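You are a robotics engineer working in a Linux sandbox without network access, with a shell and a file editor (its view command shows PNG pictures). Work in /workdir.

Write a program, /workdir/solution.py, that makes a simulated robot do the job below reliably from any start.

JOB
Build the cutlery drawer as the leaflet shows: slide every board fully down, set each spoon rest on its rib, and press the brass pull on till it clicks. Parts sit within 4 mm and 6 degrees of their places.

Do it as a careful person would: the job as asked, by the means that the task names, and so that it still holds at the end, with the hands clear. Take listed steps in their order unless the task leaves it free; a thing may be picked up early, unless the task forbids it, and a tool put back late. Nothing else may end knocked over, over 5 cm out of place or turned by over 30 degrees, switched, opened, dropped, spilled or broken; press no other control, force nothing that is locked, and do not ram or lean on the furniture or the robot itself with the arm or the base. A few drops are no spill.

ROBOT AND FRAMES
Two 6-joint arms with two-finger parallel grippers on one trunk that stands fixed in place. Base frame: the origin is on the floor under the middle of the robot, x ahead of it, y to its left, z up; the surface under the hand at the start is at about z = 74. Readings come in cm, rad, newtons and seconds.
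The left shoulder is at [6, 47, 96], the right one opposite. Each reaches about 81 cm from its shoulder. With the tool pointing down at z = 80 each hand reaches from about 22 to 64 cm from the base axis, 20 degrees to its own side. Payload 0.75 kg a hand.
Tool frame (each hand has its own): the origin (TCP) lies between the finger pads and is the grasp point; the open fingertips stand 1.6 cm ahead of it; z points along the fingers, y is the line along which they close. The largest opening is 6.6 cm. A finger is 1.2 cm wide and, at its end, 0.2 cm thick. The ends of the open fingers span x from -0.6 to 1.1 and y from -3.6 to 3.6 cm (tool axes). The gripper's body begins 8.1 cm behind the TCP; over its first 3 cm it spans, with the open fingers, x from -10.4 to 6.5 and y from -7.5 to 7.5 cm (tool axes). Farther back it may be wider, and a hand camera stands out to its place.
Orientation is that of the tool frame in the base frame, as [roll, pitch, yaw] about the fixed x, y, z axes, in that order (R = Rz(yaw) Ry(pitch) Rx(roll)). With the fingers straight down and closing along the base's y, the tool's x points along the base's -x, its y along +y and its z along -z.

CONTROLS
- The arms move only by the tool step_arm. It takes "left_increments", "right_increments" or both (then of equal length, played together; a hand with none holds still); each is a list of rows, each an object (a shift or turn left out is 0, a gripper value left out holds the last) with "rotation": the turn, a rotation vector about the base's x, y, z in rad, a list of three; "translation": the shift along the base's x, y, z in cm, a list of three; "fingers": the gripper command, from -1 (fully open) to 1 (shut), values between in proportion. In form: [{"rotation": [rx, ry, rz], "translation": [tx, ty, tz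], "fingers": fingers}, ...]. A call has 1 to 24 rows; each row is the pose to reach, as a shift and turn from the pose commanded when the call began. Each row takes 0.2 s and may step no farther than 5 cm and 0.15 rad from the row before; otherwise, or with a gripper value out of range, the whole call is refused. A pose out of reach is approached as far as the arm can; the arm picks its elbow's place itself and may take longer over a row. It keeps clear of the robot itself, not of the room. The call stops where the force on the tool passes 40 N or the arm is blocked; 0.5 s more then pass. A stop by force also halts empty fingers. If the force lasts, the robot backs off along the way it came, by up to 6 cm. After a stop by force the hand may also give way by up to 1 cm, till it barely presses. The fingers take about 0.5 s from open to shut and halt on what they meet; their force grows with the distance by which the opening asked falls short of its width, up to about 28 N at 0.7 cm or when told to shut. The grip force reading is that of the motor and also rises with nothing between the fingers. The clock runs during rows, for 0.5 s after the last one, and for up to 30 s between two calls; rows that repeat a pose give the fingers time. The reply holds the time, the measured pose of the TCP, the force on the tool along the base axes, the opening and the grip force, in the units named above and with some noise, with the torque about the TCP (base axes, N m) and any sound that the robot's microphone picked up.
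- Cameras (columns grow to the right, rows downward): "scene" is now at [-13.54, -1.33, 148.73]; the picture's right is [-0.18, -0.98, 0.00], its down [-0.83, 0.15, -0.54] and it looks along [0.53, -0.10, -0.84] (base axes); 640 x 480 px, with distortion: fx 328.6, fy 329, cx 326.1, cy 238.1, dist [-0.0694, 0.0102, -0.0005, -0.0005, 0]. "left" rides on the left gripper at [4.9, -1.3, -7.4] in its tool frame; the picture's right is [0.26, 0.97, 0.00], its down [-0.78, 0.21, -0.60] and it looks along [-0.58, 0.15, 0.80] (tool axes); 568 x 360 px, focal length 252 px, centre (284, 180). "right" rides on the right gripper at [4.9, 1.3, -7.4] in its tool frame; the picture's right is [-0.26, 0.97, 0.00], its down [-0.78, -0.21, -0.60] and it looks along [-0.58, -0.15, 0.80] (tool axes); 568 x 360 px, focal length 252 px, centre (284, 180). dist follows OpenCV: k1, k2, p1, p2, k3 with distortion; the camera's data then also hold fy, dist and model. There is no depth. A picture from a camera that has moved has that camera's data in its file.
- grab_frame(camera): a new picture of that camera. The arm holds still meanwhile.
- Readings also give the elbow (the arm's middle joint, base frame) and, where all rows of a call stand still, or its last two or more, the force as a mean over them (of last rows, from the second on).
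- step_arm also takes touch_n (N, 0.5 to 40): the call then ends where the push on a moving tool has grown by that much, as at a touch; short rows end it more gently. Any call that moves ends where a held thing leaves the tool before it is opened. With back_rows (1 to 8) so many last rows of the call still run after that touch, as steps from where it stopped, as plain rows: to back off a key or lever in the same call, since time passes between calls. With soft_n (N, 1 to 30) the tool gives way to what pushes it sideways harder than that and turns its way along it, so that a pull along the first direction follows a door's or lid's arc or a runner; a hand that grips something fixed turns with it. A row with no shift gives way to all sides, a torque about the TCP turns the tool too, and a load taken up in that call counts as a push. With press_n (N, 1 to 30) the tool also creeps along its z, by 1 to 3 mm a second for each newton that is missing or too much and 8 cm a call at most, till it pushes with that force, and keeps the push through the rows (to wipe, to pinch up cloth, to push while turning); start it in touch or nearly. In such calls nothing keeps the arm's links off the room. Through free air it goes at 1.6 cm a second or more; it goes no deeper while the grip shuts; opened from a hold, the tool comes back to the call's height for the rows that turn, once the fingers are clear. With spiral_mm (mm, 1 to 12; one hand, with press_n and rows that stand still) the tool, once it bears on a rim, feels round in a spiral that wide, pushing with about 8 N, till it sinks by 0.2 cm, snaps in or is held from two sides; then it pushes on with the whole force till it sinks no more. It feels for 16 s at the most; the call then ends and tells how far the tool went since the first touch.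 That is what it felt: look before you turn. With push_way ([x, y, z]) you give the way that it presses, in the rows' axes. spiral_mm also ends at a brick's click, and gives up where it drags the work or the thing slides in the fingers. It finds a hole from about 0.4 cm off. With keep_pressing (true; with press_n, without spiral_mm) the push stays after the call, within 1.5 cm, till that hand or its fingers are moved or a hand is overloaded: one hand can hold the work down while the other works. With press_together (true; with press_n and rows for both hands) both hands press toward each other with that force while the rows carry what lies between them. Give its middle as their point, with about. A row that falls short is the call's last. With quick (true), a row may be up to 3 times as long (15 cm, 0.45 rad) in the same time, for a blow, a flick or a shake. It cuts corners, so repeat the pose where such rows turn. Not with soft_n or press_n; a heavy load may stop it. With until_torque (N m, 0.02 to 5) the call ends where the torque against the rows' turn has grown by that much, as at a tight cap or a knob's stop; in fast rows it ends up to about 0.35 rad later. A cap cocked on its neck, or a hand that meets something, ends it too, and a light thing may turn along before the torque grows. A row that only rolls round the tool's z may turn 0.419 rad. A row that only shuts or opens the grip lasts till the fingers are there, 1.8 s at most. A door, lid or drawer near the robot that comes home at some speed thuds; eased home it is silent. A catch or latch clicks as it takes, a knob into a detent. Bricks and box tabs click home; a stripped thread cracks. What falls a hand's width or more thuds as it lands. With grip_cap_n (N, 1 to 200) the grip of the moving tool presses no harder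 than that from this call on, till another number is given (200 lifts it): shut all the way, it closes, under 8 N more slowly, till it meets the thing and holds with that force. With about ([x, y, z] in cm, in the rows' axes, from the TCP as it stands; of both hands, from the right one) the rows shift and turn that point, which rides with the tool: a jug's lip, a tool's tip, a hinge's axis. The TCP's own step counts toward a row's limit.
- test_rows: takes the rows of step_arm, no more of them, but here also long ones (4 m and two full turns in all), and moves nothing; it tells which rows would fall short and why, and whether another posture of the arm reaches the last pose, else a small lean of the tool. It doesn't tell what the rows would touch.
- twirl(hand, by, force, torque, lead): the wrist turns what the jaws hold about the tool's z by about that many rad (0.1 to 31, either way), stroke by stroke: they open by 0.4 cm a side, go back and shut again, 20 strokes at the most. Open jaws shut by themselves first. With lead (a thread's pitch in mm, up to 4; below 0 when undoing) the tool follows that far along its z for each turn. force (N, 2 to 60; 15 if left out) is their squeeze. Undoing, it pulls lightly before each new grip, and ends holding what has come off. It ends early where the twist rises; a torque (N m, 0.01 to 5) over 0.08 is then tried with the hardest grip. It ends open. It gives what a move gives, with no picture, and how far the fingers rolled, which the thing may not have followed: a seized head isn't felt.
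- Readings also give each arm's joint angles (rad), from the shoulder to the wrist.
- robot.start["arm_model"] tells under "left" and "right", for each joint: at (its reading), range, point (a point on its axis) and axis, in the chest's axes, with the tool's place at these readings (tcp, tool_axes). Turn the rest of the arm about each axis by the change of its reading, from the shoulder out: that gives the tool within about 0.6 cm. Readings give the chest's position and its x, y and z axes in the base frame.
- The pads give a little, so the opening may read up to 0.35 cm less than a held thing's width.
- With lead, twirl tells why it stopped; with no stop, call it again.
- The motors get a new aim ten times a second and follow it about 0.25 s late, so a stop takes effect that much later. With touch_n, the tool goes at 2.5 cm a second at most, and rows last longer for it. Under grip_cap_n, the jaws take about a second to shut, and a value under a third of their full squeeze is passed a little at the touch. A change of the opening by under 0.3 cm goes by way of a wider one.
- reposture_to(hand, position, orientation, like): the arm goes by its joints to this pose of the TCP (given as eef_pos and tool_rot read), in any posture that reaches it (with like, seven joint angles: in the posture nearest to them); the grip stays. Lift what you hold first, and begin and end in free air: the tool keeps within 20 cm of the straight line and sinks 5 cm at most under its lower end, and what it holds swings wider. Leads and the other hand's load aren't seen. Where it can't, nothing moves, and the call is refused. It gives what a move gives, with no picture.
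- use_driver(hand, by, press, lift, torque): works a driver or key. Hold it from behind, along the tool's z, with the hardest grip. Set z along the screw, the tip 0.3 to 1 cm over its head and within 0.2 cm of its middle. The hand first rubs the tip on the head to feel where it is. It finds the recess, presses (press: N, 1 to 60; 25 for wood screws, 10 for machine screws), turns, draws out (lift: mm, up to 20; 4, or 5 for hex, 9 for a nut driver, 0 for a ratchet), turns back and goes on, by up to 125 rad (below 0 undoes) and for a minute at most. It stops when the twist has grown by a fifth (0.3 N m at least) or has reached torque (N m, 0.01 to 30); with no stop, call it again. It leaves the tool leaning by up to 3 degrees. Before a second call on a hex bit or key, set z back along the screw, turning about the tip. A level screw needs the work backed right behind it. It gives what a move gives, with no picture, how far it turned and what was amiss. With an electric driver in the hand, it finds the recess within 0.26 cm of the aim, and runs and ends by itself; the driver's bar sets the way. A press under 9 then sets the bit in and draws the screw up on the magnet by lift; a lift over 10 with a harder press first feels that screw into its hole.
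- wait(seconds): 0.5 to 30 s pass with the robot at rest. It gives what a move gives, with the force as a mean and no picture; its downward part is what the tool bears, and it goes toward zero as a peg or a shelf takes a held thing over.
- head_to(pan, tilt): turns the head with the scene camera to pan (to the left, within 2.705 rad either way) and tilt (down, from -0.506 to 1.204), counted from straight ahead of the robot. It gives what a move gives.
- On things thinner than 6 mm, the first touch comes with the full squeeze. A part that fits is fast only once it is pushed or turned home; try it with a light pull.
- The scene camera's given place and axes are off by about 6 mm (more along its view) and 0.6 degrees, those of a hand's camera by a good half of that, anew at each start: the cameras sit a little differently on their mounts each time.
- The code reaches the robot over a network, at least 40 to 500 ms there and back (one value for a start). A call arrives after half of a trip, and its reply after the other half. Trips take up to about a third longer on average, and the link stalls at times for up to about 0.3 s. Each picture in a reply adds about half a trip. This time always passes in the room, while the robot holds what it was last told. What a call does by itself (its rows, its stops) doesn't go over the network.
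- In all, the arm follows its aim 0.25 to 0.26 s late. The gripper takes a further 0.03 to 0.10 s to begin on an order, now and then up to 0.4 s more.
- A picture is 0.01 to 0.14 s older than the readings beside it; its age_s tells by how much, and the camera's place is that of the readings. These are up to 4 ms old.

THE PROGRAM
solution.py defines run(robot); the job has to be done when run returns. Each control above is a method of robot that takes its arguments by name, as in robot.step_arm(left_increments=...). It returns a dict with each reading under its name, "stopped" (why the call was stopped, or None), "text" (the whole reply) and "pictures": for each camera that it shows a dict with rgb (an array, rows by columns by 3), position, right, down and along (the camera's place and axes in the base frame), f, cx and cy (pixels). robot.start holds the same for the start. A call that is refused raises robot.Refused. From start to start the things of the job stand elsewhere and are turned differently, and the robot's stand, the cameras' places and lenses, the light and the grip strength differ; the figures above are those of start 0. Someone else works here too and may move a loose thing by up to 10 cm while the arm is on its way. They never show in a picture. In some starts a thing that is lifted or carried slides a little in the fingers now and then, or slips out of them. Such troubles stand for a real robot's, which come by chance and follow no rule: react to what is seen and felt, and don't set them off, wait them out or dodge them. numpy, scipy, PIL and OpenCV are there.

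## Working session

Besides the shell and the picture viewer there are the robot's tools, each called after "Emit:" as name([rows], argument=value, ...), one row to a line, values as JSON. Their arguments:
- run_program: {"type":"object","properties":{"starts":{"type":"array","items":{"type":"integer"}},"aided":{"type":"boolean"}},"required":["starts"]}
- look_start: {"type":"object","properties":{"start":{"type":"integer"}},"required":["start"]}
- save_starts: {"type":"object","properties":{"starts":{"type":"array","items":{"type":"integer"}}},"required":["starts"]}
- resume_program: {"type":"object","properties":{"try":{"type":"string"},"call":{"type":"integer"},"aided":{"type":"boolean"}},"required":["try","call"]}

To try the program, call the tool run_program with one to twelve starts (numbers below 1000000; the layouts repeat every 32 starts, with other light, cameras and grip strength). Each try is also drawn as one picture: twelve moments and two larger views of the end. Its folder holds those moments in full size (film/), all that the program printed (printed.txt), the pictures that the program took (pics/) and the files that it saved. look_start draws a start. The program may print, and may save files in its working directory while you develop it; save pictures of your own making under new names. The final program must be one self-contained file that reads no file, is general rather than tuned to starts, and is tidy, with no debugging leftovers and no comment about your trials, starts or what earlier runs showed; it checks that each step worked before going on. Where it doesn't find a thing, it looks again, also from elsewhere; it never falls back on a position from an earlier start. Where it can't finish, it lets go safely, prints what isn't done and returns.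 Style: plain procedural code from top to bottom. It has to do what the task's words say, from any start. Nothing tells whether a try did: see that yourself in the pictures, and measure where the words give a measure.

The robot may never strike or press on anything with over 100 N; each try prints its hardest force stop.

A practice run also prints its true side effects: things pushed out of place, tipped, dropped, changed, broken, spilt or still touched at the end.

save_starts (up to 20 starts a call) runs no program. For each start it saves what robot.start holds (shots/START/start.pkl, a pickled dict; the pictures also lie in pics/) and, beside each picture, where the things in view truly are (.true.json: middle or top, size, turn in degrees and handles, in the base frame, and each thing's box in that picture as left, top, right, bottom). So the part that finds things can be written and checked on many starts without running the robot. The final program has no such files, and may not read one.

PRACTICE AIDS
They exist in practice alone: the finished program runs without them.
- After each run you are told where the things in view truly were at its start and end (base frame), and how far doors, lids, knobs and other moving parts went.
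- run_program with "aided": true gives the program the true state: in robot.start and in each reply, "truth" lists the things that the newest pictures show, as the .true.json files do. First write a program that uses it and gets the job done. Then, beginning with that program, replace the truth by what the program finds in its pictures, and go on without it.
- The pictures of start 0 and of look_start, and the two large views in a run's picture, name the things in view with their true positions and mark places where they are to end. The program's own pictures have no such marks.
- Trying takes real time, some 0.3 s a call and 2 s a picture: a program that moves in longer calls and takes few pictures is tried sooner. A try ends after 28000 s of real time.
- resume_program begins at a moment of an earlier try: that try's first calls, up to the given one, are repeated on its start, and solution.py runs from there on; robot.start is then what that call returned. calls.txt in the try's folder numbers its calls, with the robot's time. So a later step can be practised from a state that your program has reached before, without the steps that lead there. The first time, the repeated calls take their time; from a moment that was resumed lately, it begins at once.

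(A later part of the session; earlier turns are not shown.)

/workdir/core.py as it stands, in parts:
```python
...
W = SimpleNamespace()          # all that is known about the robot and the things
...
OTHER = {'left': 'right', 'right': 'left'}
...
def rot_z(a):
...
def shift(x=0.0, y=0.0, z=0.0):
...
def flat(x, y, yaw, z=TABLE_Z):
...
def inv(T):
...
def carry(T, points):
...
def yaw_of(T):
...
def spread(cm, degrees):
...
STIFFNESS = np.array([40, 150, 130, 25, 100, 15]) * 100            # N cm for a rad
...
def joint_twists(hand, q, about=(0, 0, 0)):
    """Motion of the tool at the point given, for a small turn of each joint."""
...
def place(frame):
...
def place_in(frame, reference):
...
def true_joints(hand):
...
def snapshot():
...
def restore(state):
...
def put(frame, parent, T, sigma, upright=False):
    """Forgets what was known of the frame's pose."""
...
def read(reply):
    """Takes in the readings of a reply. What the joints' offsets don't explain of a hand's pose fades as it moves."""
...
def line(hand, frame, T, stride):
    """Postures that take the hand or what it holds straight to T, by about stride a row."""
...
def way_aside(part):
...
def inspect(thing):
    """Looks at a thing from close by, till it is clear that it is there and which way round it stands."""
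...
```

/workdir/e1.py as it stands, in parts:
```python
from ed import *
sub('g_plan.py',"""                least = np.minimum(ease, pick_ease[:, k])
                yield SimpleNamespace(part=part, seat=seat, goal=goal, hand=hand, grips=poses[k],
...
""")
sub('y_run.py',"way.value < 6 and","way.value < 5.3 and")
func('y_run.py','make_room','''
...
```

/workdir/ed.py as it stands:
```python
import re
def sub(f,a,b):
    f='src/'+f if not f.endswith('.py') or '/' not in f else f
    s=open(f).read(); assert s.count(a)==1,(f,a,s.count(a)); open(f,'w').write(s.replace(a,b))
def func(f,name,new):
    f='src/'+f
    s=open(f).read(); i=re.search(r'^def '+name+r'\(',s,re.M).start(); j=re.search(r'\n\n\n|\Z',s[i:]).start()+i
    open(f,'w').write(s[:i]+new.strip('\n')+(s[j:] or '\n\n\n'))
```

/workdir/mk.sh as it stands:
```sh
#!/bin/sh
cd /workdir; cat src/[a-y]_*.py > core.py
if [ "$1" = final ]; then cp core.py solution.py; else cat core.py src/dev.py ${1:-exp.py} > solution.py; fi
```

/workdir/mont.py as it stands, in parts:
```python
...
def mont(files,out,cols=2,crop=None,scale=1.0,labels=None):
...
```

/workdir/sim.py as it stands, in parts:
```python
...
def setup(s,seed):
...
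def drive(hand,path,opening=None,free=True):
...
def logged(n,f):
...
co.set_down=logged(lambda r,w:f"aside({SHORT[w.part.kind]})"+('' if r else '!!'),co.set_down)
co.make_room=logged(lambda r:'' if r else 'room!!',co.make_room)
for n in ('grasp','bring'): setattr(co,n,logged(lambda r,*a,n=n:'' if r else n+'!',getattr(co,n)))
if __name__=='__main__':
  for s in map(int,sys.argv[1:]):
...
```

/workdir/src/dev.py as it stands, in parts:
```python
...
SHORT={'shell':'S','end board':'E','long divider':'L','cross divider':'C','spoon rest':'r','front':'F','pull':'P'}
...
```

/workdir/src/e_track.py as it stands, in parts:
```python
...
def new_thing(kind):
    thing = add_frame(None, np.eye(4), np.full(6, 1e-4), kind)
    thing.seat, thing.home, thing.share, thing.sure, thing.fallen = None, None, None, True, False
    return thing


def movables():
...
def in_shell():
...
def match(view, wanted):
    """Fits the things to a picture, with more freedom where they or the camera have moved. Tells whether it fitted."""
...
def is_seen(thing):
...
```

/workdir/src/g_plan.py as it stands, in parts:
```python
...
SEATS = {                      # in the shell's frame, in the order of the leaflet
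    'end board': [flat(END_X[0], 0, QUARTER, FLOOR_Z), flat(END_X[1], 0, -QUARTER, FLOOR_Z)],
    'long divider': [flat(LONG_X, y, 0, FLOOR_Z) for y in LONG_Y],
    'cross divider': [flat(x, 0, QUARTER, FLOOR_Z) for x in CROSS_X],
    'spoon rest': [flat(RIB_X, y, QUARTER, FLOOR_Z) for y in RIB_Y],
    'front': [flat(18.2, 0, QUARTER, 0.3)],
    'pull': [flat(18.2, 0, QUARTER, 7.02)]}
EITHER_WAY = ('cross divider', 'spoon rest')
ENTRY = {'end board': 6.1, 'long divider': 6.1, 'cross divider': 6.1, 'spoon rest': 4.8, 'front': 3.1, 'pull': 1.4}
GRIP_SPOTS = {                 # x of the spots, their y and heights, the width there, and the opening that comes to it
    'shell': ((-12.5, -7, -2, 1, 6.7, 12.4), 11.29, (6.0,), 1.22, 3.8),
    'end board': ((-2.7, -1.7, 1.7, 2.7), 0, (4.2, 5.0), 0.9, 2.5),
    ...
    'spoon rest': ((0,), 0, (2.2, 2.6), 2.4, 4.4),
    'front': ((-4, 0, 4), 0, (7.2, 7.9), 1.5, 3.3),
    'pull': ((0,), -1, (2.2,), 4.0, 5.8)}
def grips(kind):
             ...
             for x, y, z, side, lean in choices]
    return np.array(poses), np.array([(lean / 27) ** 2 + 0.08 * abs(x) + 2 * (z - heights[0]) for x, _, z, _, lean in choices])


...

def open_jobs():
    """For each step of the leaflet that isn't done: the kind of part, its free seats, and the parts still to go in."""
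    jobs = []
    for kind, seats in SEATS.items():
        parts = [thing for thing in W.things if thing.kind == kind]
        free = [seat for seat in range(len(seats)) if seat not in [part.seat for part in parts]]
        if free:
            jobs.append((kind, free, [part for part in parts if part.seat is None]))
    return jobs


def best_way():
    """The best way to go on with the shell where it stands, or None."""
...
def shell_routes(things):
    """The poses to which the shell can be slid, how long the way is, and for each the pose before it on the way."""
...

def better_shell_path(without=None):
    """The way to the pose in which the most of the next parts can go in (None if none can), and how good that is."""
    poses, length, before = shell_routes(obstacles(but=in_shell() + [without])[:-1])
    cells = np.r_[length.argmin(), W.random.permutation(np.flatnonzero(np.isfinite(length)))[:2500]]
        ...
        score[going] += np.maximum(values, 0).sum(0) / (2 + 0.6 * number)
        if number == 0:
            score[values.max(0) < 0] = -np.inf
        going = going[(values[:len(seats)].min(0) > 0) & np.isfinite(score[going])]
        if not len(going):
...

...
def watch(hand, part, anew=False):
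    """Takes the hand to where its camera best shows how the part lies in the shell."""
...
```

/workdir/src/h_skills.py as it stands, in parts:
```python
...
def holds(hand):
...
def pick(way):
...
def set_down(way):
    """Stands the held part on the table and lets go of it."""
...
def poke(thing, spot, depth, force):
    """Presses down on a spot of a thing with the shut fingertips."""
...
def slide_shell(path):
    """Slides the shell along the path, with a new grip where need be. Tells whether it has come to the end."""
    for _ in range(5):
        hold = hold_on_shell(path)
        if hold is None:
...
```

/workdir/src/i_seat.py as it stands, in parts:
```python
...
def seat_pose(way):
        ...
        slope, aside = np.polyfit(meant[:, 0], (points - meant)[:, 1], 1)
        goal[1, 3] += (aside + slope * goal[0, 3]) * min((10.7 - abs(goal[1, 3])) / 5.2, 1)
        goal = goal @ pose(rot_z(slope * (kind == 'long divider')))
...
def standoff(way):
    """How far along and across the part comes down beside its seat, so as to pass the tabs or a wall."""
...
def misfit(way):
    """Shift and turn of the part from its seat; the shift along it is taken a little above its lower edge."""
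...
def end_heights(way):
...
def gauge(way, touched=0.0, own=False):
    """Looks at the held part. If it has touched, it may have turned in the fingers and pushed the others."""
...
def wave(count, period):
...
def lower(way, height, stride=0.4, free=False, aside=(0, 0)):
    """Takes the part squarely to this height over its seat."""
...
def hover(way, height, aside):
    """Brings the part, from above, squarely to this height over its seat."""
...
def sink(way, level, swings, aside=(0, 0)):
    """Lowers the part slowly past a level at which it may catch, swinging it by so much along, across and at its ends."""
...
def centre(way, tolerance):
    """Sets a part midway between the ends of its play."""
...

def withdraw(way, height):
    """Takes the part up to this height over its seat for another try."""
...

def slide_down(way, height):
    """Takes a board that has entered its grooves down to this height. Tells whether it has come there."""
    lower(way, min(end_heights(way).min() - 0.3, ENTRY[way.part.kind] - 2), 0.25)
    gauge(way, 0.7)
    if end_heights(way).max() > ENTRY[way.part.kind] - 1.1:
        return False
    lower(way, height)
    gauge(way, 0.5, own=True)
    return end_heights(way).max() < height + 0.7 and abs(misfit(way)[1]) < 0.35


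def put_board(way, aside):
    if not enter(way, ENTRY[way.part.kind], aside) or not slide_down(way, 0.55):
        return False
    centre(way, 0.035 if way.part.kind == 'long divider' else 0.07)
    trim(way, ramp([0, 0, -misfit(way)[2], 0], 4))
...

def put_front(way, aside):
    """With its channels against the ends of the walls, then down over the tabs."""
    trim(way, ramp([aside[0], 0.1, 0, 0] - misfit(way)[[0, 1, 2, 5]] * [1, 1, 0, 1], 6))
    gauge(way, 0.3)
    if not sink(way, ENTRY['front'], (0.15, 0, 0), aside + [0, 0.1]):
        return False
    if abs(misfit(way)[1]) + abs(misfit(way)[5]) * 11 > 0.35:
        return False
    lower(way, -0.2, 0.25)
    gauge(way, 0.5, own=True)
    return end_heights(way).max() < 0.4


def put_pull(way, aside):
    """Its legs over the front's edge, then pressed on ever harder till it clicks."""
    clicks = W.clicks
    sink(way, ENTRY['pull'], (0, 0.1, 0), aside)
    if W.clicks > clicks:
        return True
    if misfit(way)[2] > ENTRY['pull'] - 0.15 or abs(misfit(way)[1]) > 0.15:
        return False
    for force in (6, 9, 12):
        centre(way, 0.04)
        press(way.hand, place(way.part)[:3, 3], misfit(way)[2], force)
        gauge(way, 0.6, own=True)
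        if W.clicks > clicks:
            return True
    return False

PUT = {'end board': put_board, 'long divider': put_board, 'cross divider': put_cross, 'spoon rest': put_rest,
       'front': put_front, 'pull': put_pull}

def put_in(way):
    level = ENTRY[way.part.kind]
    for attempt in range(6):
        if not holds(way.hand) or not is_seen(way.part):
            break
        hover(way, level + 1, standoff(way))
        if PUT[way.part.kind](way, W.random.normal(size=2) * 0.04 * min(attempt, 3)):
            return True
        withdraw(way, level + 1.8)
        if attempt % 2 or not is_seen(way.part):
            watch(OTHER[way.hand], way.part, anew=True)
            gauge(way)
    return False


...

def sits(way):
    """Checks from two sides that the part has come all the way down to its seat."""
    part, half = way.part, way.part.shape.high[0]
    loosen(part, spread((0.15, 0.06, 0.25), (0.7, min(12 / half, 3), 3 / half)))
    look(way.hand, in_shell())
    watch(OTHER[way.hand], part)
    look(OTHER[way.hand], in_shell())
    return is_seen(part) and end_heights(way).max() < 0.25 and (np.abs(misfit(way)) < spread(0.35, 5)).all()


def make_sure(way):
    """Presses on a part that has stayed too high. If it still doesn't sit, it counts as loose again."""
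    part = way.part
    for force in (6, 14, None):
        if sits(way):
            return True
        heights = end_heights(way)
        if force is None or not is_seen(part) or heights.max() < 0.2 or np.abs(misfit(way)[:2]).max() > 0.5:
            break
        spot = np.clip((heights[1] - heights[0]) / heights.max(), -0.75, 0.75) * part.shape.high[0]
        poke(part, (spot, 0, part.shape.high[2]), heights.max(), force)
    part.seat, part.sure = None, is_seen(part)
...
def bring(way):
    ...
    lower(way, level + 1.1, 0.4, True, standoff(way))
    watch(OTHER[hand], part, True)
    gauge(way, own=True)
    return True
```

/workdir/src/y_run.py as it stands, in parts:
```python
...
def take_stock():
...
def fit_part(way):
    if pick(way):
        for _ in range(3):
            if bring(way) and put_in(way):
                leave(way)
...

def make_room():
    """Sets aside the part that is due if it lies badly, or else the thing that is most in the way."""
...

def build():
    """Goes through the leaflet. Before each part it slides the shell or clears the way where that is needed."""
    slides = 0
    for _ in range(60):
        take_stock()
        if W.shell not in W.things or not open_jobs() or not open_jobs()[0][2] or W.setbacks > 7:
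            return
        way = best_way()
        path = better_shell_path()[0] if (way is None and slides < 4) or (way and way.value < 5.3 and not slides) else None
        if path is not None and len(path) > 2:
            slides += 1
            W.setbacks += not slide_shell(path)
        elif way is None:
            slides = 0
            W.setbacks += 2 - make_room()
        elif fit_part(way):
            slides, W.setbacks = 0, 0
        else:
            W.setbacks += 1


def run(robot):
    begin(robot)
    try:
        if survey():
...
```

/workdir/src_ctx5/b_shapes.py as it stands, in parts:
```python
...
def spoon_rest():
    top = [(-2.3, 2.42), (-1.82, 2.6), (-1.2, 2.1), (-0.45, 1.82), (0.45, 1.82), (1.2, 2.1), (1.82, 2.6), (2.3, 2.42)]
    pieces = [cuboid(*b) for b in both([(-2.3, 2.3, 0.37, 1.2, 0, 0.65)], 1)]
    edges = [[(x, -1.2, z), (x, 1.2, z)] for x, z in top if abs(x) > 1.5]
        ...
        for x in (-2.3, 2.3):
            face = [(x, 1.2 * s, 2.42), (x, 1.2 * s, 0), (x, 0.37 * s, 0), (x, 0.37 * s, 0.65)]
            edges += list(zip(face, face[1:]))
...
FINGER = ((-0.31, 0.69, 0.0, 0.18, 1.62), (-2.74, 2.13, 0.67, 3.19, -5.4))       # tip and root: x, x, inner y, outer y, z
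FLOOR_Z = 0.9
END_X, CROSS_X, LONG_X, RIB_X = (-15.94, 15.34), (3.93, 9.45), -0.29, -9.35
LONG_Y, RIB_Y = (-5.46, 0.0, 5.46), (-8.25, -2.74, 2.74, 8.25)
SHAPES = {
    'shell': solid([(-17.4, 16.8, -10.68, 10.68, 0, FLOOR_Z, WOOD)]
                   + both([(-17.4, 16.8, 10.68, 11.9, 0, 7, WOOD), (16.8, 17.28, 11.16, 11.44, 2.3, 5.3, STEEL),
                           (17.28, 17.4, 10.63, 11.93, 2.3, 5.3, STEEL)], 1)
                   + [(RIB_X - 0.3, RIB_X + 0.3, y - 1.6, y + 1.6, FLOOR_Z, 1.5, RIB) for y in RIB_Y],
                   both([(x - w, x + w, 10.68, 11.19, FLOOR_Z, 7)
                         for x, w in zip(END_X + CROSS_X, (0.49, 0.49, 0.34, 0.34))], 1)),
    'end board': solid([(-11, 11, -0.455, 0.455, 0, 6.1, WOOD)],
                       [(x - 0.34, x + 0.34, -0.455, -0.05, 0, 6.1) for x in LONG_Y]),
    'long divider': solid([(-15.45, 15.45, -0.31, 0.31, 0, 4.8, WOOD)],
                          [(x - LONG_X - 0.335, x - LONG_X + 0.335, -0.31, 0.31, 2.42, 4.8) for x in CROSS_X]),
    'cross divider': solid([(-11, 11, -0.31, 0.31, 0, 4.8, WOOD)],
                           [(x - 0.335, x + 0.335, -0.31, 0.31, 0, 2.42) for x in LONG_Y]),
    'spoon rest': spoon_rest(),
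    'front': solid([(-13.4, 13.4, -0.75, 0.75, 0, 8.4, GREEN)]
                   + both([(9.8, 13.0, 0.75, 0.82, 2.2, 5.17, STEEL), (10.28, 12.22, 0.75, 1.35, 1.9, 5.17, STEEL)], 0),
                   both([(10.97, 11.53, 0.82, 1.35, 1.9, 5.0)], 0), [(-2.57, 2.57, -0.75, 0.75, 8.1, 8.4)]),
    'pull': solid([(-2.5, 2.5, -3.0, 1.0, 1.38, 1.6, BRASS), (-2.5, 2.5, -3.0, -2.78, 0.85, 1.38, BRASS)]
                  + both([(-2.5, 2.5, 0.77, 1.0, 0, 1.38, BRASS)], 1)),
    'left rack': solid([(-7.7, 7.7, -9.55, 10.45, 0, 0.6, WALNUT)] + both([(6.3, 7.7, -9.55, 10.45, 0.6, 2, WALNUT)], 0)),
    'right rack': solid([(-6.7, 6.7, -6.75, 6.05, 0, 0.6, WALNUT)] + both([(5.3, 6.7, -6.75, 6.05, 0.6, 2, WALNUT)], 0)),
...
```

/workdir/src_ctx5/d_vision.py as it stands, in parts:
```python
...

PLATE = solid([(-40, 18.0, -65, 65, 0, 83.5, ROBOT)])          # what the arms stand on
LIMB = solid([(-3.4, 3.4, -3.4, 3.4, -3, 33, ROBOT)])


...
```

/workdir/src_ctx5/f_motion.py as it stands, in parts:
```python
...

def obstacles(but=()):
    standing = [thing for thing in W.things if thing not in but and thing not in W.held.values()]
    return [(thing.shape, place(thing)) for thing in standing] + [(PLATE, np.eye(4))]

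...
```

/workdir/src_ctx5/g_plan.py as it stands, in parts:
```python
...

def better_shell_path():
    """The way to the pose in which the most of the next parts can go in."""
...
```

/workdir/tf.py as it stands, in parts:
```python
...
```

```bash
cd /workdir && cp -r src src_ctx6
python - <<'E'
from ed import *
s=open('src/b_shapes.py').read()
i=s.index('FLOOR_Z = 0.9'); j=s.index("    'left rack': solid(")
s=s[:i]+'''FLOOR_Z = 0.9
END_X, CROSS_X, LONG_X, RIB_X = (-15.95, 15.15), (3.825, 9.33), -0.4, -9.4
LONG_Y, RIB_Y = (-5.45, 0.0, 5.45), (-8.175, -2.725, 2.725, 8.175)
SHAPES = {
    'shell': solid([(-17.4, 16.63, -10.59, 10.59, 0, FLOOR_Z, WOOD)]
                   + both([(-17.4, 16.63, 10.59, 11.81, 0, 7.01, WOOD), (16.63, 17.15, 11.0, 11.4, 2.4, 5.27, STEEL),
                           (17.15, 17.42, 10.52, 11.91, 2.4, 5.27, STEEL)], 1)
                   + [(RIB_X - 0.28, RIB_X + 0.28, y - 1.6, y + 1.6, FLOOR_Z, 1.5, RIB) for y in RIB_Y],
                   both([(x - w, x + w, 10.59, 11.1, FLOOR_Z, 7.01)
                         for x, w in zip(END_X + CROSS_X, (0.485, 0.485, 0.325, 0.325))], 1)),
    'end board': solid([(-11, 11, -0.458, 0.458, 0, 6.14, WOOD)],
                       [(x - 0.333, x + 0.333, -0.458, -0.06, 0, 6.14) for x in LONG_Y]),
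    'long divider': solid([(-15.45, 15.45, -0.31, 0.31, 0, 4.84, WOOD)],
                          [(x - LONG_X - 0.32, x - LONG_X + 0.32, -0.31, 0.31, 2.47, 4.84) for x in CROSS_X]),
    'cross divider': solid([(-11, 11, -0.312, 0.312, 0, 4.8, WOOD)],
                           [(x - 0.32, x + 0.32, -0.312, 0.312, 0, 2.43) for x in LONG_Y]),
    'spoon rest': spoon_rest(),
    'front': solid([(-13.4, 13.4, -0.76, 0.76, 0, 8.36, GREEN)]
                   + both([(9.43, 13.0, 0.76, 0.8, 2.15, 5.08, STEEL), (10.23, 12.17, 0.76, 1.34, 1.86, 5.08, STEEL)], 0),
                   both([(10.9, 11.5, 0.8, 1.34, 1.86, 5.0)], 0), [(-2.55, 2.55, -0.76, 0.76, 8.07, 8.36)]),
    'pull': solid([(-2.5, 2.5, -2.98, 0.98, 1.42, 1.6, BRASS), (-2.5, 2.5, -2.98, -2.78, 0.84, 1.42, BRASS)]
                  + both([(-2.5, 2.5, 0.78, 0.98, 0, 1.42, BRASS)], 1)),
'''+s[j:]
s=s.replace('''    top = [(-2.3, 2.42), (-1.82, 2.6), (-1.2, 2.1), (-0.45, 1.82), (0.45, 1.82), (1.2, 2.1), (1.82, 2.6), (2.3, 2.42)]
''','''    top = [(-2.3, 2.55), (-1.76, 2.6), (-1.2, 2.24), (-0.45, 1.97)]
    top += [(-x, z) for x, z in top[::-1]]
''').replace('(x, 1.2 * s, 2.42)','(x, 1.2 * s, 2.55)').replace('0.37','0.35')
open('src/b_shapes.py','w').write(s)
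sub('g_plan.py',"""    'front': [flat(18.2, 0, QUARTER, 0.3)],
    'pull': [flat(18.2, 0, QUARTER, 7.02)]}""","""    'front': [flat(18.22, 0, QUARTER, 0.12)],
    'pull': [flat(18.22, 0, QUARTER, 6.82)]}""")
sub('g_plan.py',"'front': 3.1,","'front': 3.3,")
sub('g_plan.py',"11.29, (6.0,)","11.2, (6.0,)")
sub('g_plan.py',"'front': ((-4, 0, 4)","'front': ((-3, 0, 3)")
sub('g_plan.py',"""    return np.array(poses), np.array([(lean / 27) ** 2 + 0.08 * abs(x) + 2 * (z - heights[0]) for x, _, z, _, lean in choices])""",
"""    droop = 0.25 if kind == 'front' else 0.08
    return np.array(poses), np.array([(lean / 27) ** 2 + droop * abs(x) + 2 * (z - heights[0]) for x, _, z, _, lean in choices])""")
sub('d_vision.py',"""PLATE = solid([(-40, 18.0, -65, 65, 0, 83.5, ROBOT)])          # what the arms stand on
""","""PLATE = solid([(-40, 18.0, -65, 65, 0, 83.5, ROBOT)])          # what the arms stand on
MAST = solid([(-35, -8, -10, 10, 83.5, 170, ROBOT)])
""")
sub('f_motion.py' if False else 'e_yfind.py',"+ [(PLATE, np.eye(4))]","+ [(PLATE, np.eye(4)), (MAST, np.eye(4))]") if "def obstacles" in open('src/e_yfind.py').read() else sub('f_motion.py',"+ [(PLATE, np.eye(4))]","+ [(PLATE, np.eye(4)), (MAST, np.eye(4))]")
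sub('i_seat.py',"(10.7 - abs(goal[1, 3])) / 5.2","(10.6 - abs(goal[1, 3])) / 5.1")

# planner
sub('g_plan.py',"""def better_shell_path(without=None):""","def better_shell_path():")
sub('g_plan.py',"shell_routes(obstacles(but=in_shell() + [without])[:-1])","shell_routes(obstacles(but=in_shell())[:-2])")
sub('g_plan.py',"""        if number == 0:
            score[values.max(0) < 0] = -np.inf
""","""        if number == 0:
            score += np.where(values.max(0) < 0, -np.inf, values.max(0).clip(0, 6.3))
""")
func('g_plan.py','open_jobs','''
def open_jobs():
    """For each step of the leaflet that isn't done: the kind of part, its free seats, and the parts that may go in next."""
    jobs = []
    for kind, seats in SEATS.items():
        parts = [thing for thing in W.things if thing.kind == kind]
        free = [seat for seat in range(len(seats)) if seat not in [part.seat for part in parts]]
        loose = [part for part in parts if part.seat is None]
        if free:
            jobs.append((kind, free, [part for part in loose if part.parent is W.shell] or loose))
    return jobs
''')
sub('e_track.py',"thing.seat, thing.home, thing.share, thing.sure, thing.fallen = None, None, None, True, False",
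 "vars(thing).update(seat=None, home=None, share=None, sure=True, fallen=False, moves=0)")

# pressing
func('h_skills.py','press','''
def press(hand, point, depth, force, sways=()):
    """Pushes straight down on a point, with these sways of the joints till something clicks, and eases off again.

    Each joint is commanded on by as much as it gives."""
    q, T, clicks = true_joints(hand), place(W.hand[hand]), W.clicks
    give = -force * joint_twists(hand, q, point)[2] / STIFFNESS
    pressed = joints_to(hand, W.hand[hand], shift(z=-depth) @ T) + give
    drive(hand, np.linspace(q, pressed, 9)[1:], free=False)
    for sway in sways:
        if W.clicks == clicks:
            drive(hand, pressed + sway, free=False)
    eased = true_joints(hand)
    drive(hand, np.linspace(eased + give, eased, 5)[1:], free=False)
''')
func('i_seat.py','trim','''
def joint_moves(way, moves):
    """Turns of the joints for moves (along, across, up, turn) of the part. Sideways only the wrist moves: the rest sticks."""
    hand, T, q = way.hand, place(way.part), true_joints(way.hand)
    J = np.kron(np.eye(2), rot_z(-yaw_of(T))) @ joint_twists(hand, q, carry(T, (0, 0, 1.2)))
    joints, moves = np.zeros((4, 6)), np.array(moves)
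    joints[[0, 1, 3], 3:] = np.linalg.inv(J[[0, 1, 5], 3:]).T
    drop = min(moves[:, 2].min(), -0.3)
    joints[2] = (joints_to(hand, way.part, shift(z=drop) @ T) - q) / drop
    return moves @ joints


def trim(way, moves):
    drive(way.hand, true_joints(way.hand) + joint_moves(way, moves), free=False)
''')
sub('i_seat.py',"""    for _ in range(5):
        miss = misfit(way)[0]""","""    for _ in range(3):
        miss = misfit(way)[0]""")
func('i_seat.py','slide_down','''
def slide_down(way, height):
    """Takes a board that has entered its grooves down to this height. Tells whether it has come there."""
    lower(way, min(end_heights(way).min() - 0.3, ENTRY[way.part.kind] - 2), 0.25)
    gauge(way, 0.7)
    for limit in (1.1, 2.5, 3.5):
        if end_heights(way).max() > ENTRY[way.part.kind] - limit:
            return False
        lower(way, height)
        gauge(way, 0.5, own=True)
        if end_heights(way).max() < height + 0.6:
            return abs(misfit(way)[1]) < 0.35
    return False
''')
sub('i_seat.py',"centre(way, 0.035 if way.part.kind == 'long divider' else 0.07)","centre(way, 0.045 if way.part.kind == 'long divider' else 0.07)")
func('i_seat.py','put_front','''
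def put_front(way, aside):
    """With its back against the tabs, then down till they are in its channels."""
    lower(way, ENTRY['front'] + 0.8, 0.25, aside=aside + [0, 0.05])
    gauge(way, 0.3)
    for push in (0.15, 0.25, 0.35):
        entered = sink(way, ENTRY['front'], (0.15, 0, 0.15), aside + [0, push])
        if entered or end_heights(way).min() < ENTRY['front'] - 1.3:
            break
    if not entered or abs(misfit(way)[1]) + abs(misfit(way)[5]) * 11 > 0.42:
        return False
    lower(way, 0, 0.25)
    gauge(way, 0.5, own=True)
    return end_heights(way).max() < 1.8 and abs(misfit(way)[1]) + abs(misfit(way)[5]) * 11 < 0.55
''')
func('i_seat.py','put_pull','''
def put_pull(way, aside):
    """Its legs over the front's edge, then pressed on and rubbed to and fro till it clicks into its recess."""
    clicks = W.clicks
    sink(way, ENTRY['pull'], (0, 0.1, 0), aside)
    for force in (5, 7, 9, 11):
        if W.clicks > clicks or misfit(way)[2] > ENTRY['pull'] - 0.15 or abs(misfit(way)[1]) > 0.3:
            break
        centre(way, 0.06)
        sways = [joint_moves(way, np.outer(wave(count, count), [width, 0, 0, 0])) for width, count in ((0.35, 14), (0.7, 20))]
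        if W.clicks == clicks:
            press(way.hand, place(way.part)[:3, 3], misfit(way)[2], force, sways)
            gauge(way, 1, own=True)
    return W.clicks > clicks
''')
func('i_seat.py','put_in','''
def put_in(way):
    level = ENTRY[way.part.kind]
    for attempt in range(6):
        if not holds(way.hand) or not is_seen(way.part):
            break
        hover(way, level + 1, standoff(way))
        if PUT[way.part.kind](way, W.random.normal(size=2) * 0.04 * min(attempt, 3)):
            return True
        withdraw(way, level + 1.8)
        if attempt % 2 or not is_seen(way.part):
            view_afresh(way)
    return False
''')
sub('i_seat.py',"def withdraw(way, height):",'''def view_afresh(way):
    """Looks at the held part from another side, and from yet others till it is seen."""
    for touched in (0, 1, 2):
        watch(OTHER[way.hand], way.part, anew=True)
        gauge(way, touched, own=True)
        if is_seen(way.part):
            break


def withdraw(way, height):''')
sub('i_seat.py',"""    watch(OTHER[hand], part, True)
    gauge(way, own=True)
    return True""","""    view_afresh(way)
    return True""")
func('i_seat.py','sits','''
def sits(way):
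    """Checks from two sides that the part is all the way down; it may have dropped to its seat, or stayed where it was."""
    part, half = way.part, way.part.shape.high[0]
    for attempt in range(3):
        watch(OTHER[way.hand], part, attempt > 0)
        views, start, results = [take_view(hand) for hand in (way.hand, OTHER[way.hand])], snapshot(), []
        for T in (part.home, part.T):
            restore(start)
            put(part, W.shell, T, spread((0.2, 0.1, 0.3), (1.5, min(12 / half, 4), min(5 / half, 2))))
            shares = []
            for view in views:
                match(view, in_shell())
                shares += [part.share] * (part.share is not None)
            results.append((np.mean(shares or 0), snapshot()))
        part.share, state = max(results, key=lambda result: result[0])
        restore(state)
        if is_seen(part):
            return end_heights(way).max() < 0.3 and (np.abs(misfit(way)) < spread(0.4, 6)).all()
    return False
''')

# the job
func('y_run.py','make_room','''
def prospect(way):
    """How well the work could go on with a thing set aside in this way."""
    start = snapshot()
    put(way.part, None, way.target, np.zeros(6))
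    score = better_shell_path()[1]
    restore(start)
    return score


def make_room(least=-np.inf):
    """Sets aside what helps the most: the part that is due if it lies badly, or something in the way."""
    parts = open_jobs()[0][2]
    if parts[0].kind == 'pull' and 0.8 < place(parts[0])[2, 2] < 0.97 and W.setbacks % 4 < 2:
        poke(parts[0], (0, 0.3, 1.6), 0.4, 2)
        return inspect(parts[0]) and place(parts[0])[2, 2] > 0.97
    loose = [thing for thing in movables() if thing.seat is None and thing is not W.shell
             and (thing.kind in ('spoon rest', 'pull', 'front') or thing.parent is not None and thing.parent is W.shell)]
    ways = [way for way in map(way_aside, loose) if way]
    for way in ways:
        away = min(np.linalg.norm(place_in(way.part, part)[:3, 3]) for part in parts)
        way.value = max(prospect(way), 0) - 2 * way.part.moves - 3 * (way.part.kind == 'front') - 0.03 * away
    way = max(ways, key=lambda way: way.value, default=None)
    if way is None or way.value < least:
        return False
    way.part.moves += 1
    done = pick(way) and set_down(way)
    get_rid_of(way)
    return done
''')
func('y_run.py','build','''
def build():
    """Goes through the leaflet. Before each part it slides the shell or clears the way where that is needed."""
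    slides, cleared = 0, False
    for _ in range(60):
        take_stock()
        if W.shell not in W.things or not open_jobs() or not open_jobs()[0][2] or W.setbacks > 7:
            return
        way = best_way()
        value = way.value if way else 0
        path, score = better_shell_path() if value < 5.8 and slides < (4 if way is None else 1) else (None, 0)
        if path is not None and len(path) > 2:
            slides += 1
            W.setbacks += not slide_shell(path)
        elif way is None:
            slides = 0
            W.setbacks += 2 - make_room()
        elif value < 4.2 and not cleared and make_room(better_shell_path()[1] + 2):
            slides, cleared = 0, True
        elif fit_part(way):
            slides, cleared, W.setbacks = 0, False, 0
        else:
            W.setbacks += 1
''')
E
./mk.sh && (OMP_NUM_THREADS=1 timeout 560 python sim.py $(seq 0 2 31) > o1.txt 2>&1 &  OMP_NUM_THREADS=1 timeout 560 python sim.py $(seq 1 2 31) > o2.txt 2>&1; wait); cat o1.txt o2.txt | sort -n | cut -c1-220
```

```text
                                         ~~~~~~~~~^^^^^^^^^^^^^^^^^^^^^^^^^^^^
                                         ~~~~~~~~~^^^^^^^^^^^^^^^^^^^^^^^^^^^^
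                                         ~~~~~~~~~^^^^^^^^^^^^^^^^^^^^^^^^^^^^
                                         ~~~~~~~~~^^^^^^^^^^^^^^^^^^^^^^^^^^^^
                                         ~~~~~~~~~^^^^^^^^^^^^^^^^^^^^^^^^^^^^
                                   ~^^^^^^
                                   ~^^^^^^
                                   ~^^^^^^
                                   ~^^^^^^
                                   ~^^^^^^
         ~~~~~~~~^^
         ~~~~~~~~^^
         ~~~~~~~~^^
         ~~~~~~~~^^
         ~~~~~~~~^^
    def g(*a): r=f(*a); out.append(n(r,*a)); return r
    def g(*a): r=f(*a); out.append(n(r,*a)); return r
    def g(*a): r=f(*a); out.append(n(r,*a)); return r
    def g(*a): r=f(*a); out.append(n(r,*a)); return r
    def g(*a): r=f(*a); out.append(n(r,*a)); return r
    elif value < 4.2 and not cleared and make_room(better_shell_path()[1] + 2):
    elif value < 4.2 and not cleared and make_room(better_shell_path()[1] + 2):
    elif value < 4.2 and not cleared and make_room(better_shell_path()[1] + 2):
    elif value < 4.2 and not cleared and make_room(better_shell_path()[1] + 2):
    elif value < 4.2 and not cleared and make_room(better_shell_path()[1] + 2):
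    try: co.build()
    try: co.build()
    try: co.build()
    try: co.build()
    try: co.build()
  File "/workdir/core.py", line 2301, in build
  File "/workdir/core.py", line 2301, in build
  File "/workdir/core.py", line 2301, in build
  File "/workdir/core.py", line 2301, in build
  File "/workdir/core.py", line 2301, in build
  File "/workdir/sim.py", line 31, in g
  File "/workdir/sim.py", line 31, in g
  File "/workdir/sim.py", line 31, in g
  File "/workdir/sim.py", line 31, in g
  File "/workdir/sim.py", line 31, in g
  File "/workdir/sim.py", line 42, in <module>
  File "/workdir/sim.py", line 42, in <module>
  File "/workdir/sim.py", line 42, in <module>
  File "/workdir/sim.py", line 42, in <module>
  File "/workdir/sim.py", line 42, in <module>
0 OK El6.9 <26:41,-6,-35> El6.9 Ll6.6 Ll6.4 Ll6.1 Cr6.8 Cr5.3 rr7.0 rr7.0 rr6.1 aside(r) <5:39,-10,-15> rr6.9 Fr6.3 Pr6.0 29s
TypeError: <lambda>() takes 1 positional argument but 2 were given
TypeError: <lambda>() takes 1 positional argument but 2 were given
TypeError: <lambda>() takes 1 positional argument but 2 were given
TypeError: <lambda>() takes 1 positional argument but 2 were given
TypeError: <lambda>() takes 1 positional argument but 2 were given
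1 OK El6.9 <28:41,1,-23> El6.9 Ll7.0 Ll6.9 Ll6.6 Cr6.7 <26:32,-9,92> Cr5.3 rr7.0 rr7.0 rr6.5 aside(P) aside(P) aside(F) aside(r) rr7.1 <15:44,-7,147> Fr7.0 Pr7.0 92s
2 OK El6.9 <25:42,-3,148> El6.9 Ll6.7 Ll6.4 Ll6.3 Cr6.8 Cr6.8 rr7.0 rr7.0 aside(r) <26:37,-8,-92> rr7.7 aside(r) rr7.0 Fr7.0 Pr7.0 52s
3 OK El6.9 <27:41,-5,141> El6.9 Ll6.5 Ll6.4 Ll6.3 Cr6.8 Cr6.8 rr7.0 rr7.0 rr6.1 <27:37,-7,-94> rr5.9 Fr6.7 Pr7.0 14s
4 OK El6.9 <26:41,-3,141> El6.9 Ll6.7 Ll6.5 Ll6.4 Cr6.8 <4:41,-6,126> Cr5.3 rr7.0 rr7.0 rr6.1 rr5.0 Fr6.5 Pr6.3 17s
5 OK El6.9 <23:41,-3,162> El6.9 Ll6.9 Ll6.4 Ll5.8 Cr6.8 Cr6.8 rr7.0 rr6.1 <31:45,-6,-48> rr7.0 rr7.0 Fr6.9 Pr5.8 15s
6 OK El6.9 <52:42,-1,-22> El6.9 Ll6.9 Ll6.6 Ll6.4 Cr6.7 Cr4.2 rr7.0 rr7.0 rr5.8 aside(r) <36:51,-3,138> rr6.9 Fr5.6 Pr5.3 34s
7 OK El6.9 <26:41,-5,140> El6.9 Ll6.5 Ll6.4 Ll6.3 Cr6.8 <3:40,-5,130> Cr5.3 rr7.0 rr7.0 rr7.0 rr4.7 Fr6.5 Pr6.5 13s
8 OK El6.7 <29:45,-5,-50> El6.9 Ll6.3 Ll6.3 Ll6.0 Cr6.8 <13:42,-13,-5> Cr5.3 rr7.0 rr7.0 rr6.1 aside(r) rr7.4 <13:41,-4,-50> Fr7.0 Pr7.0 24s
9 OK El6.9 <23:41,-3,140> El6.9 Ll6.7 Ll6.5 Ll6.4 Cr6.8 <32:40,-11,-15> Cr5.3 rr7.0 rr7.0 rr7.0 aside(r) rr7.5 Fr6.4 Pr6.1 30s
10 OK El6.9 <26:41,-2,152> El6.9 Ll6.8 Ll6.5 Ll6.3 Cr6.8 <25:34,-8,-93> Cr5.3 rr7.0 rr6.9 <23:44,-9,157> rr7.0 rr6.1 Fr6.9 Pr7.0 12s
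11 OK El6.2 <26:40,-4,144> El6.9 Ll6.7 Ll6.4 Ll6.3 Cr6.8 <28:32,-9,-86> Cr5.3 rr7.0 rr5.9 aside(r) rr5.9 aside(r) rr5.6 Fr7.0 Pr7.0 43s
12 OK El6.9 <30:41,-3,136> El6.9 Ll6.7 Ll6.5 Ll6.4 Cr6.8 Cr6.8 rr7.0 rr7.0 rr6.1 aside(r) <31:46,-8,-79> rr7.4 Fr7.0 Pr7.0 27s
13 OK El6.9 <26:42,-3,141> El6.9 Ll6.5 Ll6.4 Ll6.3 Cr6.8 <3:41,-5,131> Cr5.3 rr7.0 rr7.0 rr6.5 <28:36,-6,-94> rr5.4 Fr7.0 Pr7.0 12s
14 OK El6.9 <26:41,-3,140> El6.9 Ll6.7 Ll6.5 Ll6.4 Cr6.8 <4:41,-6,135> Cr5.3 rr7.0 rr5.9 <29:33,-9,-95> rr6.0 rr4.4 Fr7.0 Pr7.0 12s
15 FAIL El6.9 <6:37,4,3> El5.1 Ll7.0 Ll7.0 Ll6.6 Cr6.3 Traceback (most recent call last):
16 OK El6.7 <32:43,-4,124> El6.9 Ll6.4 Ll6.4 Ll6.3 Cr6.8 Cr6.7 rr7.0 rr7.0 rr6.1 <34:45,-6,-41> rr7.0 Fr6.5 Pr6.5 10s
17 OK El6.9 <30:40,-5,-42> El6.9 Ll6.6 Ll6.4 Ll6.3 Cr6.8 <4:40,-8,-27> Cr5.3 rr7.0 rr7.0 rr7.0 aside(r) rr6.2 Fr6.5 Pr5.6 26s
18 OK El6.9 <26:40,-3,140> El6.9 Ll6.7 Ll6.5 Ll6.4 Cr6.8 <3:40,-4,130> Cr5.3 rr7.0 rr7.0 rr6.6 <30:35,-5,-85> rr6.1 Fr7.0 Pr7.0 13s
19 OK El6.9 <38:45,-5,-51> El6.9 Ll6.3 Ll6.3 Ll6.1 Cr6.8 <9:44,-9,-16> Cr4.8 rr7.0 rr7.0 rr7.0 aside(r) rr6.0 <9:42,-5,-51> Fr7.0 Pr7.0 29s
20 OK El6.6 <29:40,-3,139> El6.9 Ll6.7 Ll6.5 Ll6.4 Cr6.8 <4:39,-5,124> Cr5.3 rr7.0 rr7.0 rr7.0 aside(r) rr5.7 Fr6.2 Pr6.0 28s
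21 OK El6.9 <22:37,3,-1> El4.9 Ll7.0 Ll7.0 Ll6.6 Cr6.3 <10:41,-6,-36> Cr5.3 rr7.0 rr7.0 rr6.5 <6:39,-4,-11> rr6.1 <9:40,-6,-46> Fr7.0 Pr7.0 11s
22 OK El6.9 <26:41,-3,138> El6.9 Ll6.7 Ll6.5 Ll6.4 Cr6.8 <3:40,-5,128> Cr5.3 rr7.0 rr7.0 rr7.0 rr5.1 Fr6.5 Pr6.3 13s
23 FAIL El6.9 <4:37,-3,-114> Traceback (most recent call last):
24 OK El5.9 <26:40,-4,131> El6.9 Ll6.5 Ll6.5 Ll6.4 Cr6.8 Cr5.3 rr7.0 rr7.0 rr6.6 <27:36,-7,-99> rr5.8 Fr7.0 Pr7.0 13s
25 FAIL El6.9 <56:43,-0,-18> El6.9 Ll6.9 Ll6.6 Ll6.1 Cr6.3 <7:38,1,-3> aside(r) Traceback (most recent call last):
26 FAIL El6.9 <6:38,4,175> aside(r) Traceback (most recent call last):
27 OK El6.8 <27:46,-4,138> El6.9 Ll6.1 Ll6.1 <33:44,-7,-22> Ll6.4 Cr6.8 Cr4.8 rr7.0 rr7.0 aside(r) rr6.9 aside(r) <5:40,-7,-22> rr6.2 Fr6.3 Pr5.9 72s
28 OK El6.9 <27:41,-4,142> El6.9 Ll6.7 Ll6.4 Ll6.3 Cr6.8 <4:40,-6,127> Cr5.3 rr7.0 rr7.0 rr7.0 rr5.3 Fr6.5 Pr6.4 12s
29 OK El6.9 <34:34,-6,-87> El6.9 Ll6.9 Ll6.6 Ll6.4 Cr6.8 <3:33,-8,-92> Cr5.3 rr7.0 rr6.5 aside(r) rr6.5 aside(r) rr5.4 Fr7.0 Pr6.5 65s
30 FAIL El6.9 <7:37,0,180> aside(r) Traceback (most recent call last):
31 OK El6.9 <52:42,1,-23> El6.9 Ll6.9 Ll6.6 Ll6.4 Cr6.6 <6:37,-4,-3> Cr4.8 rr7.0 rr7.0 rr7.0 rr6.9 <10:41,-5,-38> Fr6.9 Pr6.7 17s
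 35s
 37s
 38s
 44s
 53s
```

```bash
cd /workdir && sed -i "s/co.make_room=logged(lambda r:/co.make_room=logged(lambda r,*a:/" sim.py && cat >> sim.py <<'E'
E
python - <<'E'
s=open('/workdir/sim.py').read()
s=s.replace("if __name__","""if os.environ.get('DBG'):
    co.prospect=logged(lambda r,w:f"\\n  [{SHORT[w.part.kind]} {co.place(w.part)[:2,3].round(0)}->{w.target[:2,3].round(0)} {r:.1f}]",co.prospect)
    co.way_aside=logged(lambda r,t:'' if r else f"\\n  [{SHORT[t.kind]} none]",co.way_aside)
if __name__""")
open('/workdir/sim.py','w').write(s)
E
(DBG=1 OMP_NUM_THREADS=1 timeout 560 python sim.py 1 15 26 > o1.txt 2>&1 &  DBG=1 OMP_NUM_THREADS=1 timeout 560 python sim.py 23 25 30 > o2.txt 2>&1; wait); cat o1.txt o2.txt | cut -c1-220
```

```text
1 OK El6.9 <28:41,1,-23> El6.9 Ll7.0 Ll6.9 Ll6.6 Cr6.7 <26:32,-9,92> Cr5.3 rr7.0 rr7.0 rr6.5 
  [r none] 
  [F [ 42. -39.]->[ 43. -57.] -inf] 
  [P [ 50. -21.]->[ 57. -49.] -inf] aside(P) 
  [r none] 
  [F [ 42. -39.]->[ 41. -54.] -inf] 
  [P [ 57. -49.]->[ 58. -54.] -inf] aside(P) 
  [r none] 
  [F [ 42. -39.]->[ 39. -54.] -inf] 
  [P [ 58. -54.]->[ 59. -51.] -inf] aside(F) 
  [r [ 23. -39.]->[ 60. -43.] 22.0] 
  [F [ 39. -54.]->[ 39. -50.] -inf] 
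  [P [ 58. -54.]->[ 58. -57.] -inf] aside(r) rr7.1 <15:44,-7,147> Fr7.0 Pr7.0 97s
15 OK El6.9 <6:37,4,3> El5.1 Ll7.0 Ll7.0 Ll6.6 Cr6.3 
  [r [ 42. -20.]->[ 61. -57.] 30.7] 
  [r [ 29. -54.]->[ 59. -56.] 30.7] 
  [r [ 55. -17.]->[ 56. -57.] 30.7] 
  [r [ 41. -14.]->[ 62. -57.] 30.7] 
  [F [ 53. -49.]->[ 56. -51.] 30.7] 
  [P [ 28. -14.]->[ 60. -56.] 30.7] room!! Cr3.9 rr7.0 rr7.0 rr6.3 <51:64,-24,108> rr7.0 <9:58,-18,143> Fr7.0 Pr7.0 60s
26 OK El6.9 <6:38,4,175> 
  [r [ 26. -12.]->[ 35. -57.] 40.8] 
  [r [ 37. -11.]->[ 58. -53.] 51.7] 
  [r [ 28. -24.]->[ 38. -56.] 40.8] 
  [r [ 67. -45.]->[ 54. -51.] 42.3] 
  [F [ 60. -28.]->[ 49. -55.] 47.4] 
  [P [ 25. -41.]->[ 55. -50.] 40.8] aside(r) <31:39,-3,-70> El6.9 Ll6.9 Ll6.6 Ll6.6 Cr6.8 Cr6.8 rr7.0 <31:43,-2,145> rr7.0 rr6.0 <18:48,3,-140> rl5.2 Fr7.0 Pr6.9 63s
23 OK El6.9 <4:37,-3,-114> 
  [r [ 35. -48.]->[ 56. -57.] 30.6] 
  [r [ 66. -33.]->[ 46. -51.] 30.6] 
  [r [ 40. -59.]->[ 52. -54.] 30.6] 
  [r [ 56. -45.]->[ 60. -55.] 30.6] 
  [F [ 42. -39.]->[ 62. -56.] 31.0] 
  [P [ 26. -32.]->[ 56. -57.] 30.6] room!! El2.3 Ll7.0 Ll6.6 <9:36,-8,-74> Ll6.4 Cr6.8 Cr5.3 rr7.0 rr7.0 rr6.1 
  [r [ 66. -33.]->[ 51. -55.] 18.8] 
  [F [ 42. -39.]->[ 54. -56.] -inf] 
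  [P [ 26. -32.]->[ 56. -51.] -inf] aside(r) <5:32,-8,-94> rr5.0 Fr7.0 Pr7.0 77s
25 OK El6.9 <56:43,-0,-18> El6.9 Ll6.9 Ll6.6 Ll6.1 Cr6.3 <7:38,1,-3> 
  [r none] 
  [r [ 32. -46.]->[ 57. -48.] 27.0] 
  [r [ 30. -17.]->[ 36. -56.] 27.6] 
  [r [ 50. -20.]->[ 61. -48.] 32.8] 
  [F [ 48. -39.]->[ 58. -56.] 34.9] 
  [P [ 48. -60.]->[ 57. -55.] 27.0] aside(r) <10:43,-7,-33> Cr5.3 rr7.0 rr7.0 <36:45,-5,137> rr7.0 
  [r none] 
  [F [ 48. -39.]->[ 47. -49.] -inf] 
  [P [ 48. -60.]->[ 43. -54.] -inf] aside(P) 
  [r none] 
  [F [ 48. -39.]->[ 58. -57.] -inf] 
  [P [ 43. -54.]->[ 42. -53.] -inf] aside(P) 
  [r none] 
  [F [ 48. -39.]->[ 60. -56.] -inf] 
  [P [ 42. -53.]->[ 45. -50.] -inf] aside(F) 
  [r [ 68. -38.]->[ 53. -49.] 25.0] 
  [F [ 60. -56.]->[ 57. -56.] -inf] 
  [P [ 42. -53.]->[ 46. -55.] -inf] aside(r) rr9.3 Fr6.2 Pr6.5 136s
30 OK El6.9 <7:37,0,180> 
  [r [ 35. -48.]->[ 57. -50.] 46.7] 
  [r [ 38. -24.]->[ 60. -55.] 54.3] 
  [r [ 61. -20.]->[ 56. -55.] 46.8] 
  [r [ 24. -22.]->[ 60. -54.] 46.7] 
  [F [ 47. -50.]->[ 54. -55.] 46.7] 
  [P [ 50. -23.]->[ 57. -47.] 53.8] aside(r) <24:37,-3,-70> El6.9 Ll6.9 Ll6.9 Ll6.6 Cr6.8 Cr6.8 rr7.0 rr5.9 <27:43,-2,160> rr7.0 rr5.4 Fr7.0 Pr6.5 73s
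```

```bash
cd /workdir && rm -f v/a.png && python - <<'E'
from sim import *
import core as co
def draw(s):
    W=setup(s,s); im=np.full((560,400,3),255,np.uint8)
    for t in W.things:
        pts=co.carry(co.place(t),t.shape.outline); 
        for p in pts: cv2.circle(im,(int((p[0]-10)*5),int((45-p[1])*5)),1,(0,0,0) if p[2]<83 else (200,200,200),-1)
    cv2.line(im,(42,0),(42,560),(0,0,255))
    return im
mont([draw(s) for s in (23,15,21,29)],'v/a.png',4,labels=['23','15','21','29'])
E
```

```text
(no output)
```

View /workdir/v/a.png

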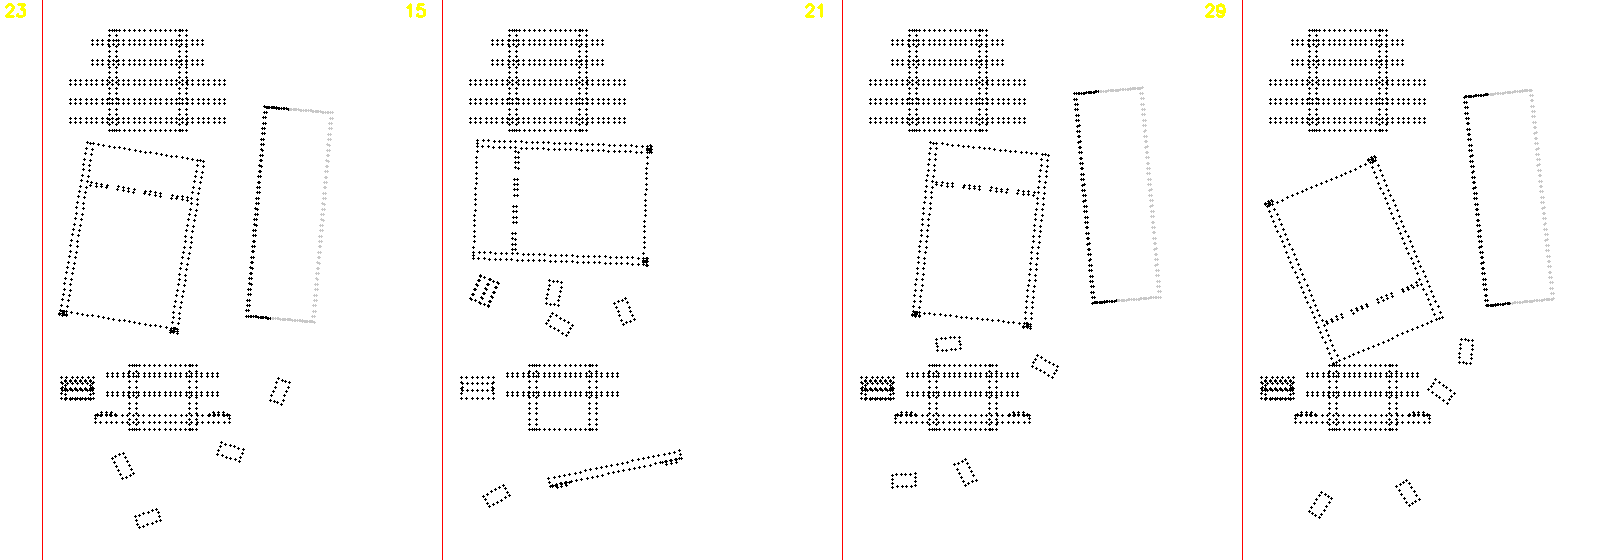

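```bash
cd /workdir && python - <<'E'
from ed import *
func('y_run.py','prospect','''
def prospect(way, due):
    """How well the work could go on with a thing set aside in this way; it is something if a due part gets free."""
    start = snapshot()
    put(way.part, None, way.target, np.zeros(6))
    score = better_shell_path()[1]
    if not np.isfinite(score):
        score = 5 * any(way_aside(part) for part in due if part is not way.part)
    restore(start)
    return score
''')
sub('y_run.py',"way.value = max(prospect(way), 0) - 2","way.value = prospect(way, parts) - 2")
E
sed -i 's/lambda r,w:f"\\n  \[/lambda r,w,d:f"\\n  [/' sim.py; ./mk.sh; (OMP_NUM_THREADS=1 timeout 560 python sim.py 1 2 > o1.txt 2>&1 &  OMP_NUM_THREADS=1 timeout 560 python sim.py 25 > o2.txt 2>&1; wait); cat o1.txt o2.txt | cut -c1-220
(nohup sh -c 'for i in $(seq 1 60); do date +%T; top -bn1 | sed -n "3p;8,11p" | cut -c1-90; sleep 120; done' > top.txt 2>&1 &)
```

```text
1 OK El6.9 <28:41,1,-23> El6.9 Ll7.0 Ll6.9 Ll6.6 Cr6.7 <26:32,-9,92> Cr5.3 rr7.0 rr7.0 rr6.5 aside(F) aside(r) rr6.6 Fr4.5 room!! Pr3.5 78s
2 OK El6.9 <25:42,-3,148> El6.9 Ll6.7 Ll6.4 Ll6.3 Cr6.8 Cr6.8 rr7.0 rr7.0 aside(r) <25:35,-7,-92> rr7.6 aside(r) rr7.2 Fr7.0 Pr7.0 58s
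25 OK El6.9 <56:43,-0,-18> El6.9 Ll6.9 Ll6.6 Ll6.1 Cr6.3 <7:38,1,-3> aside(r) <10:43,-7,-33> Cr5.3 rr7.0 rr7.0 <36:45,-5,137> rr7.0 aside(F) aside(r) rr7.2 Fr6.5 Pr6.5 98s
```

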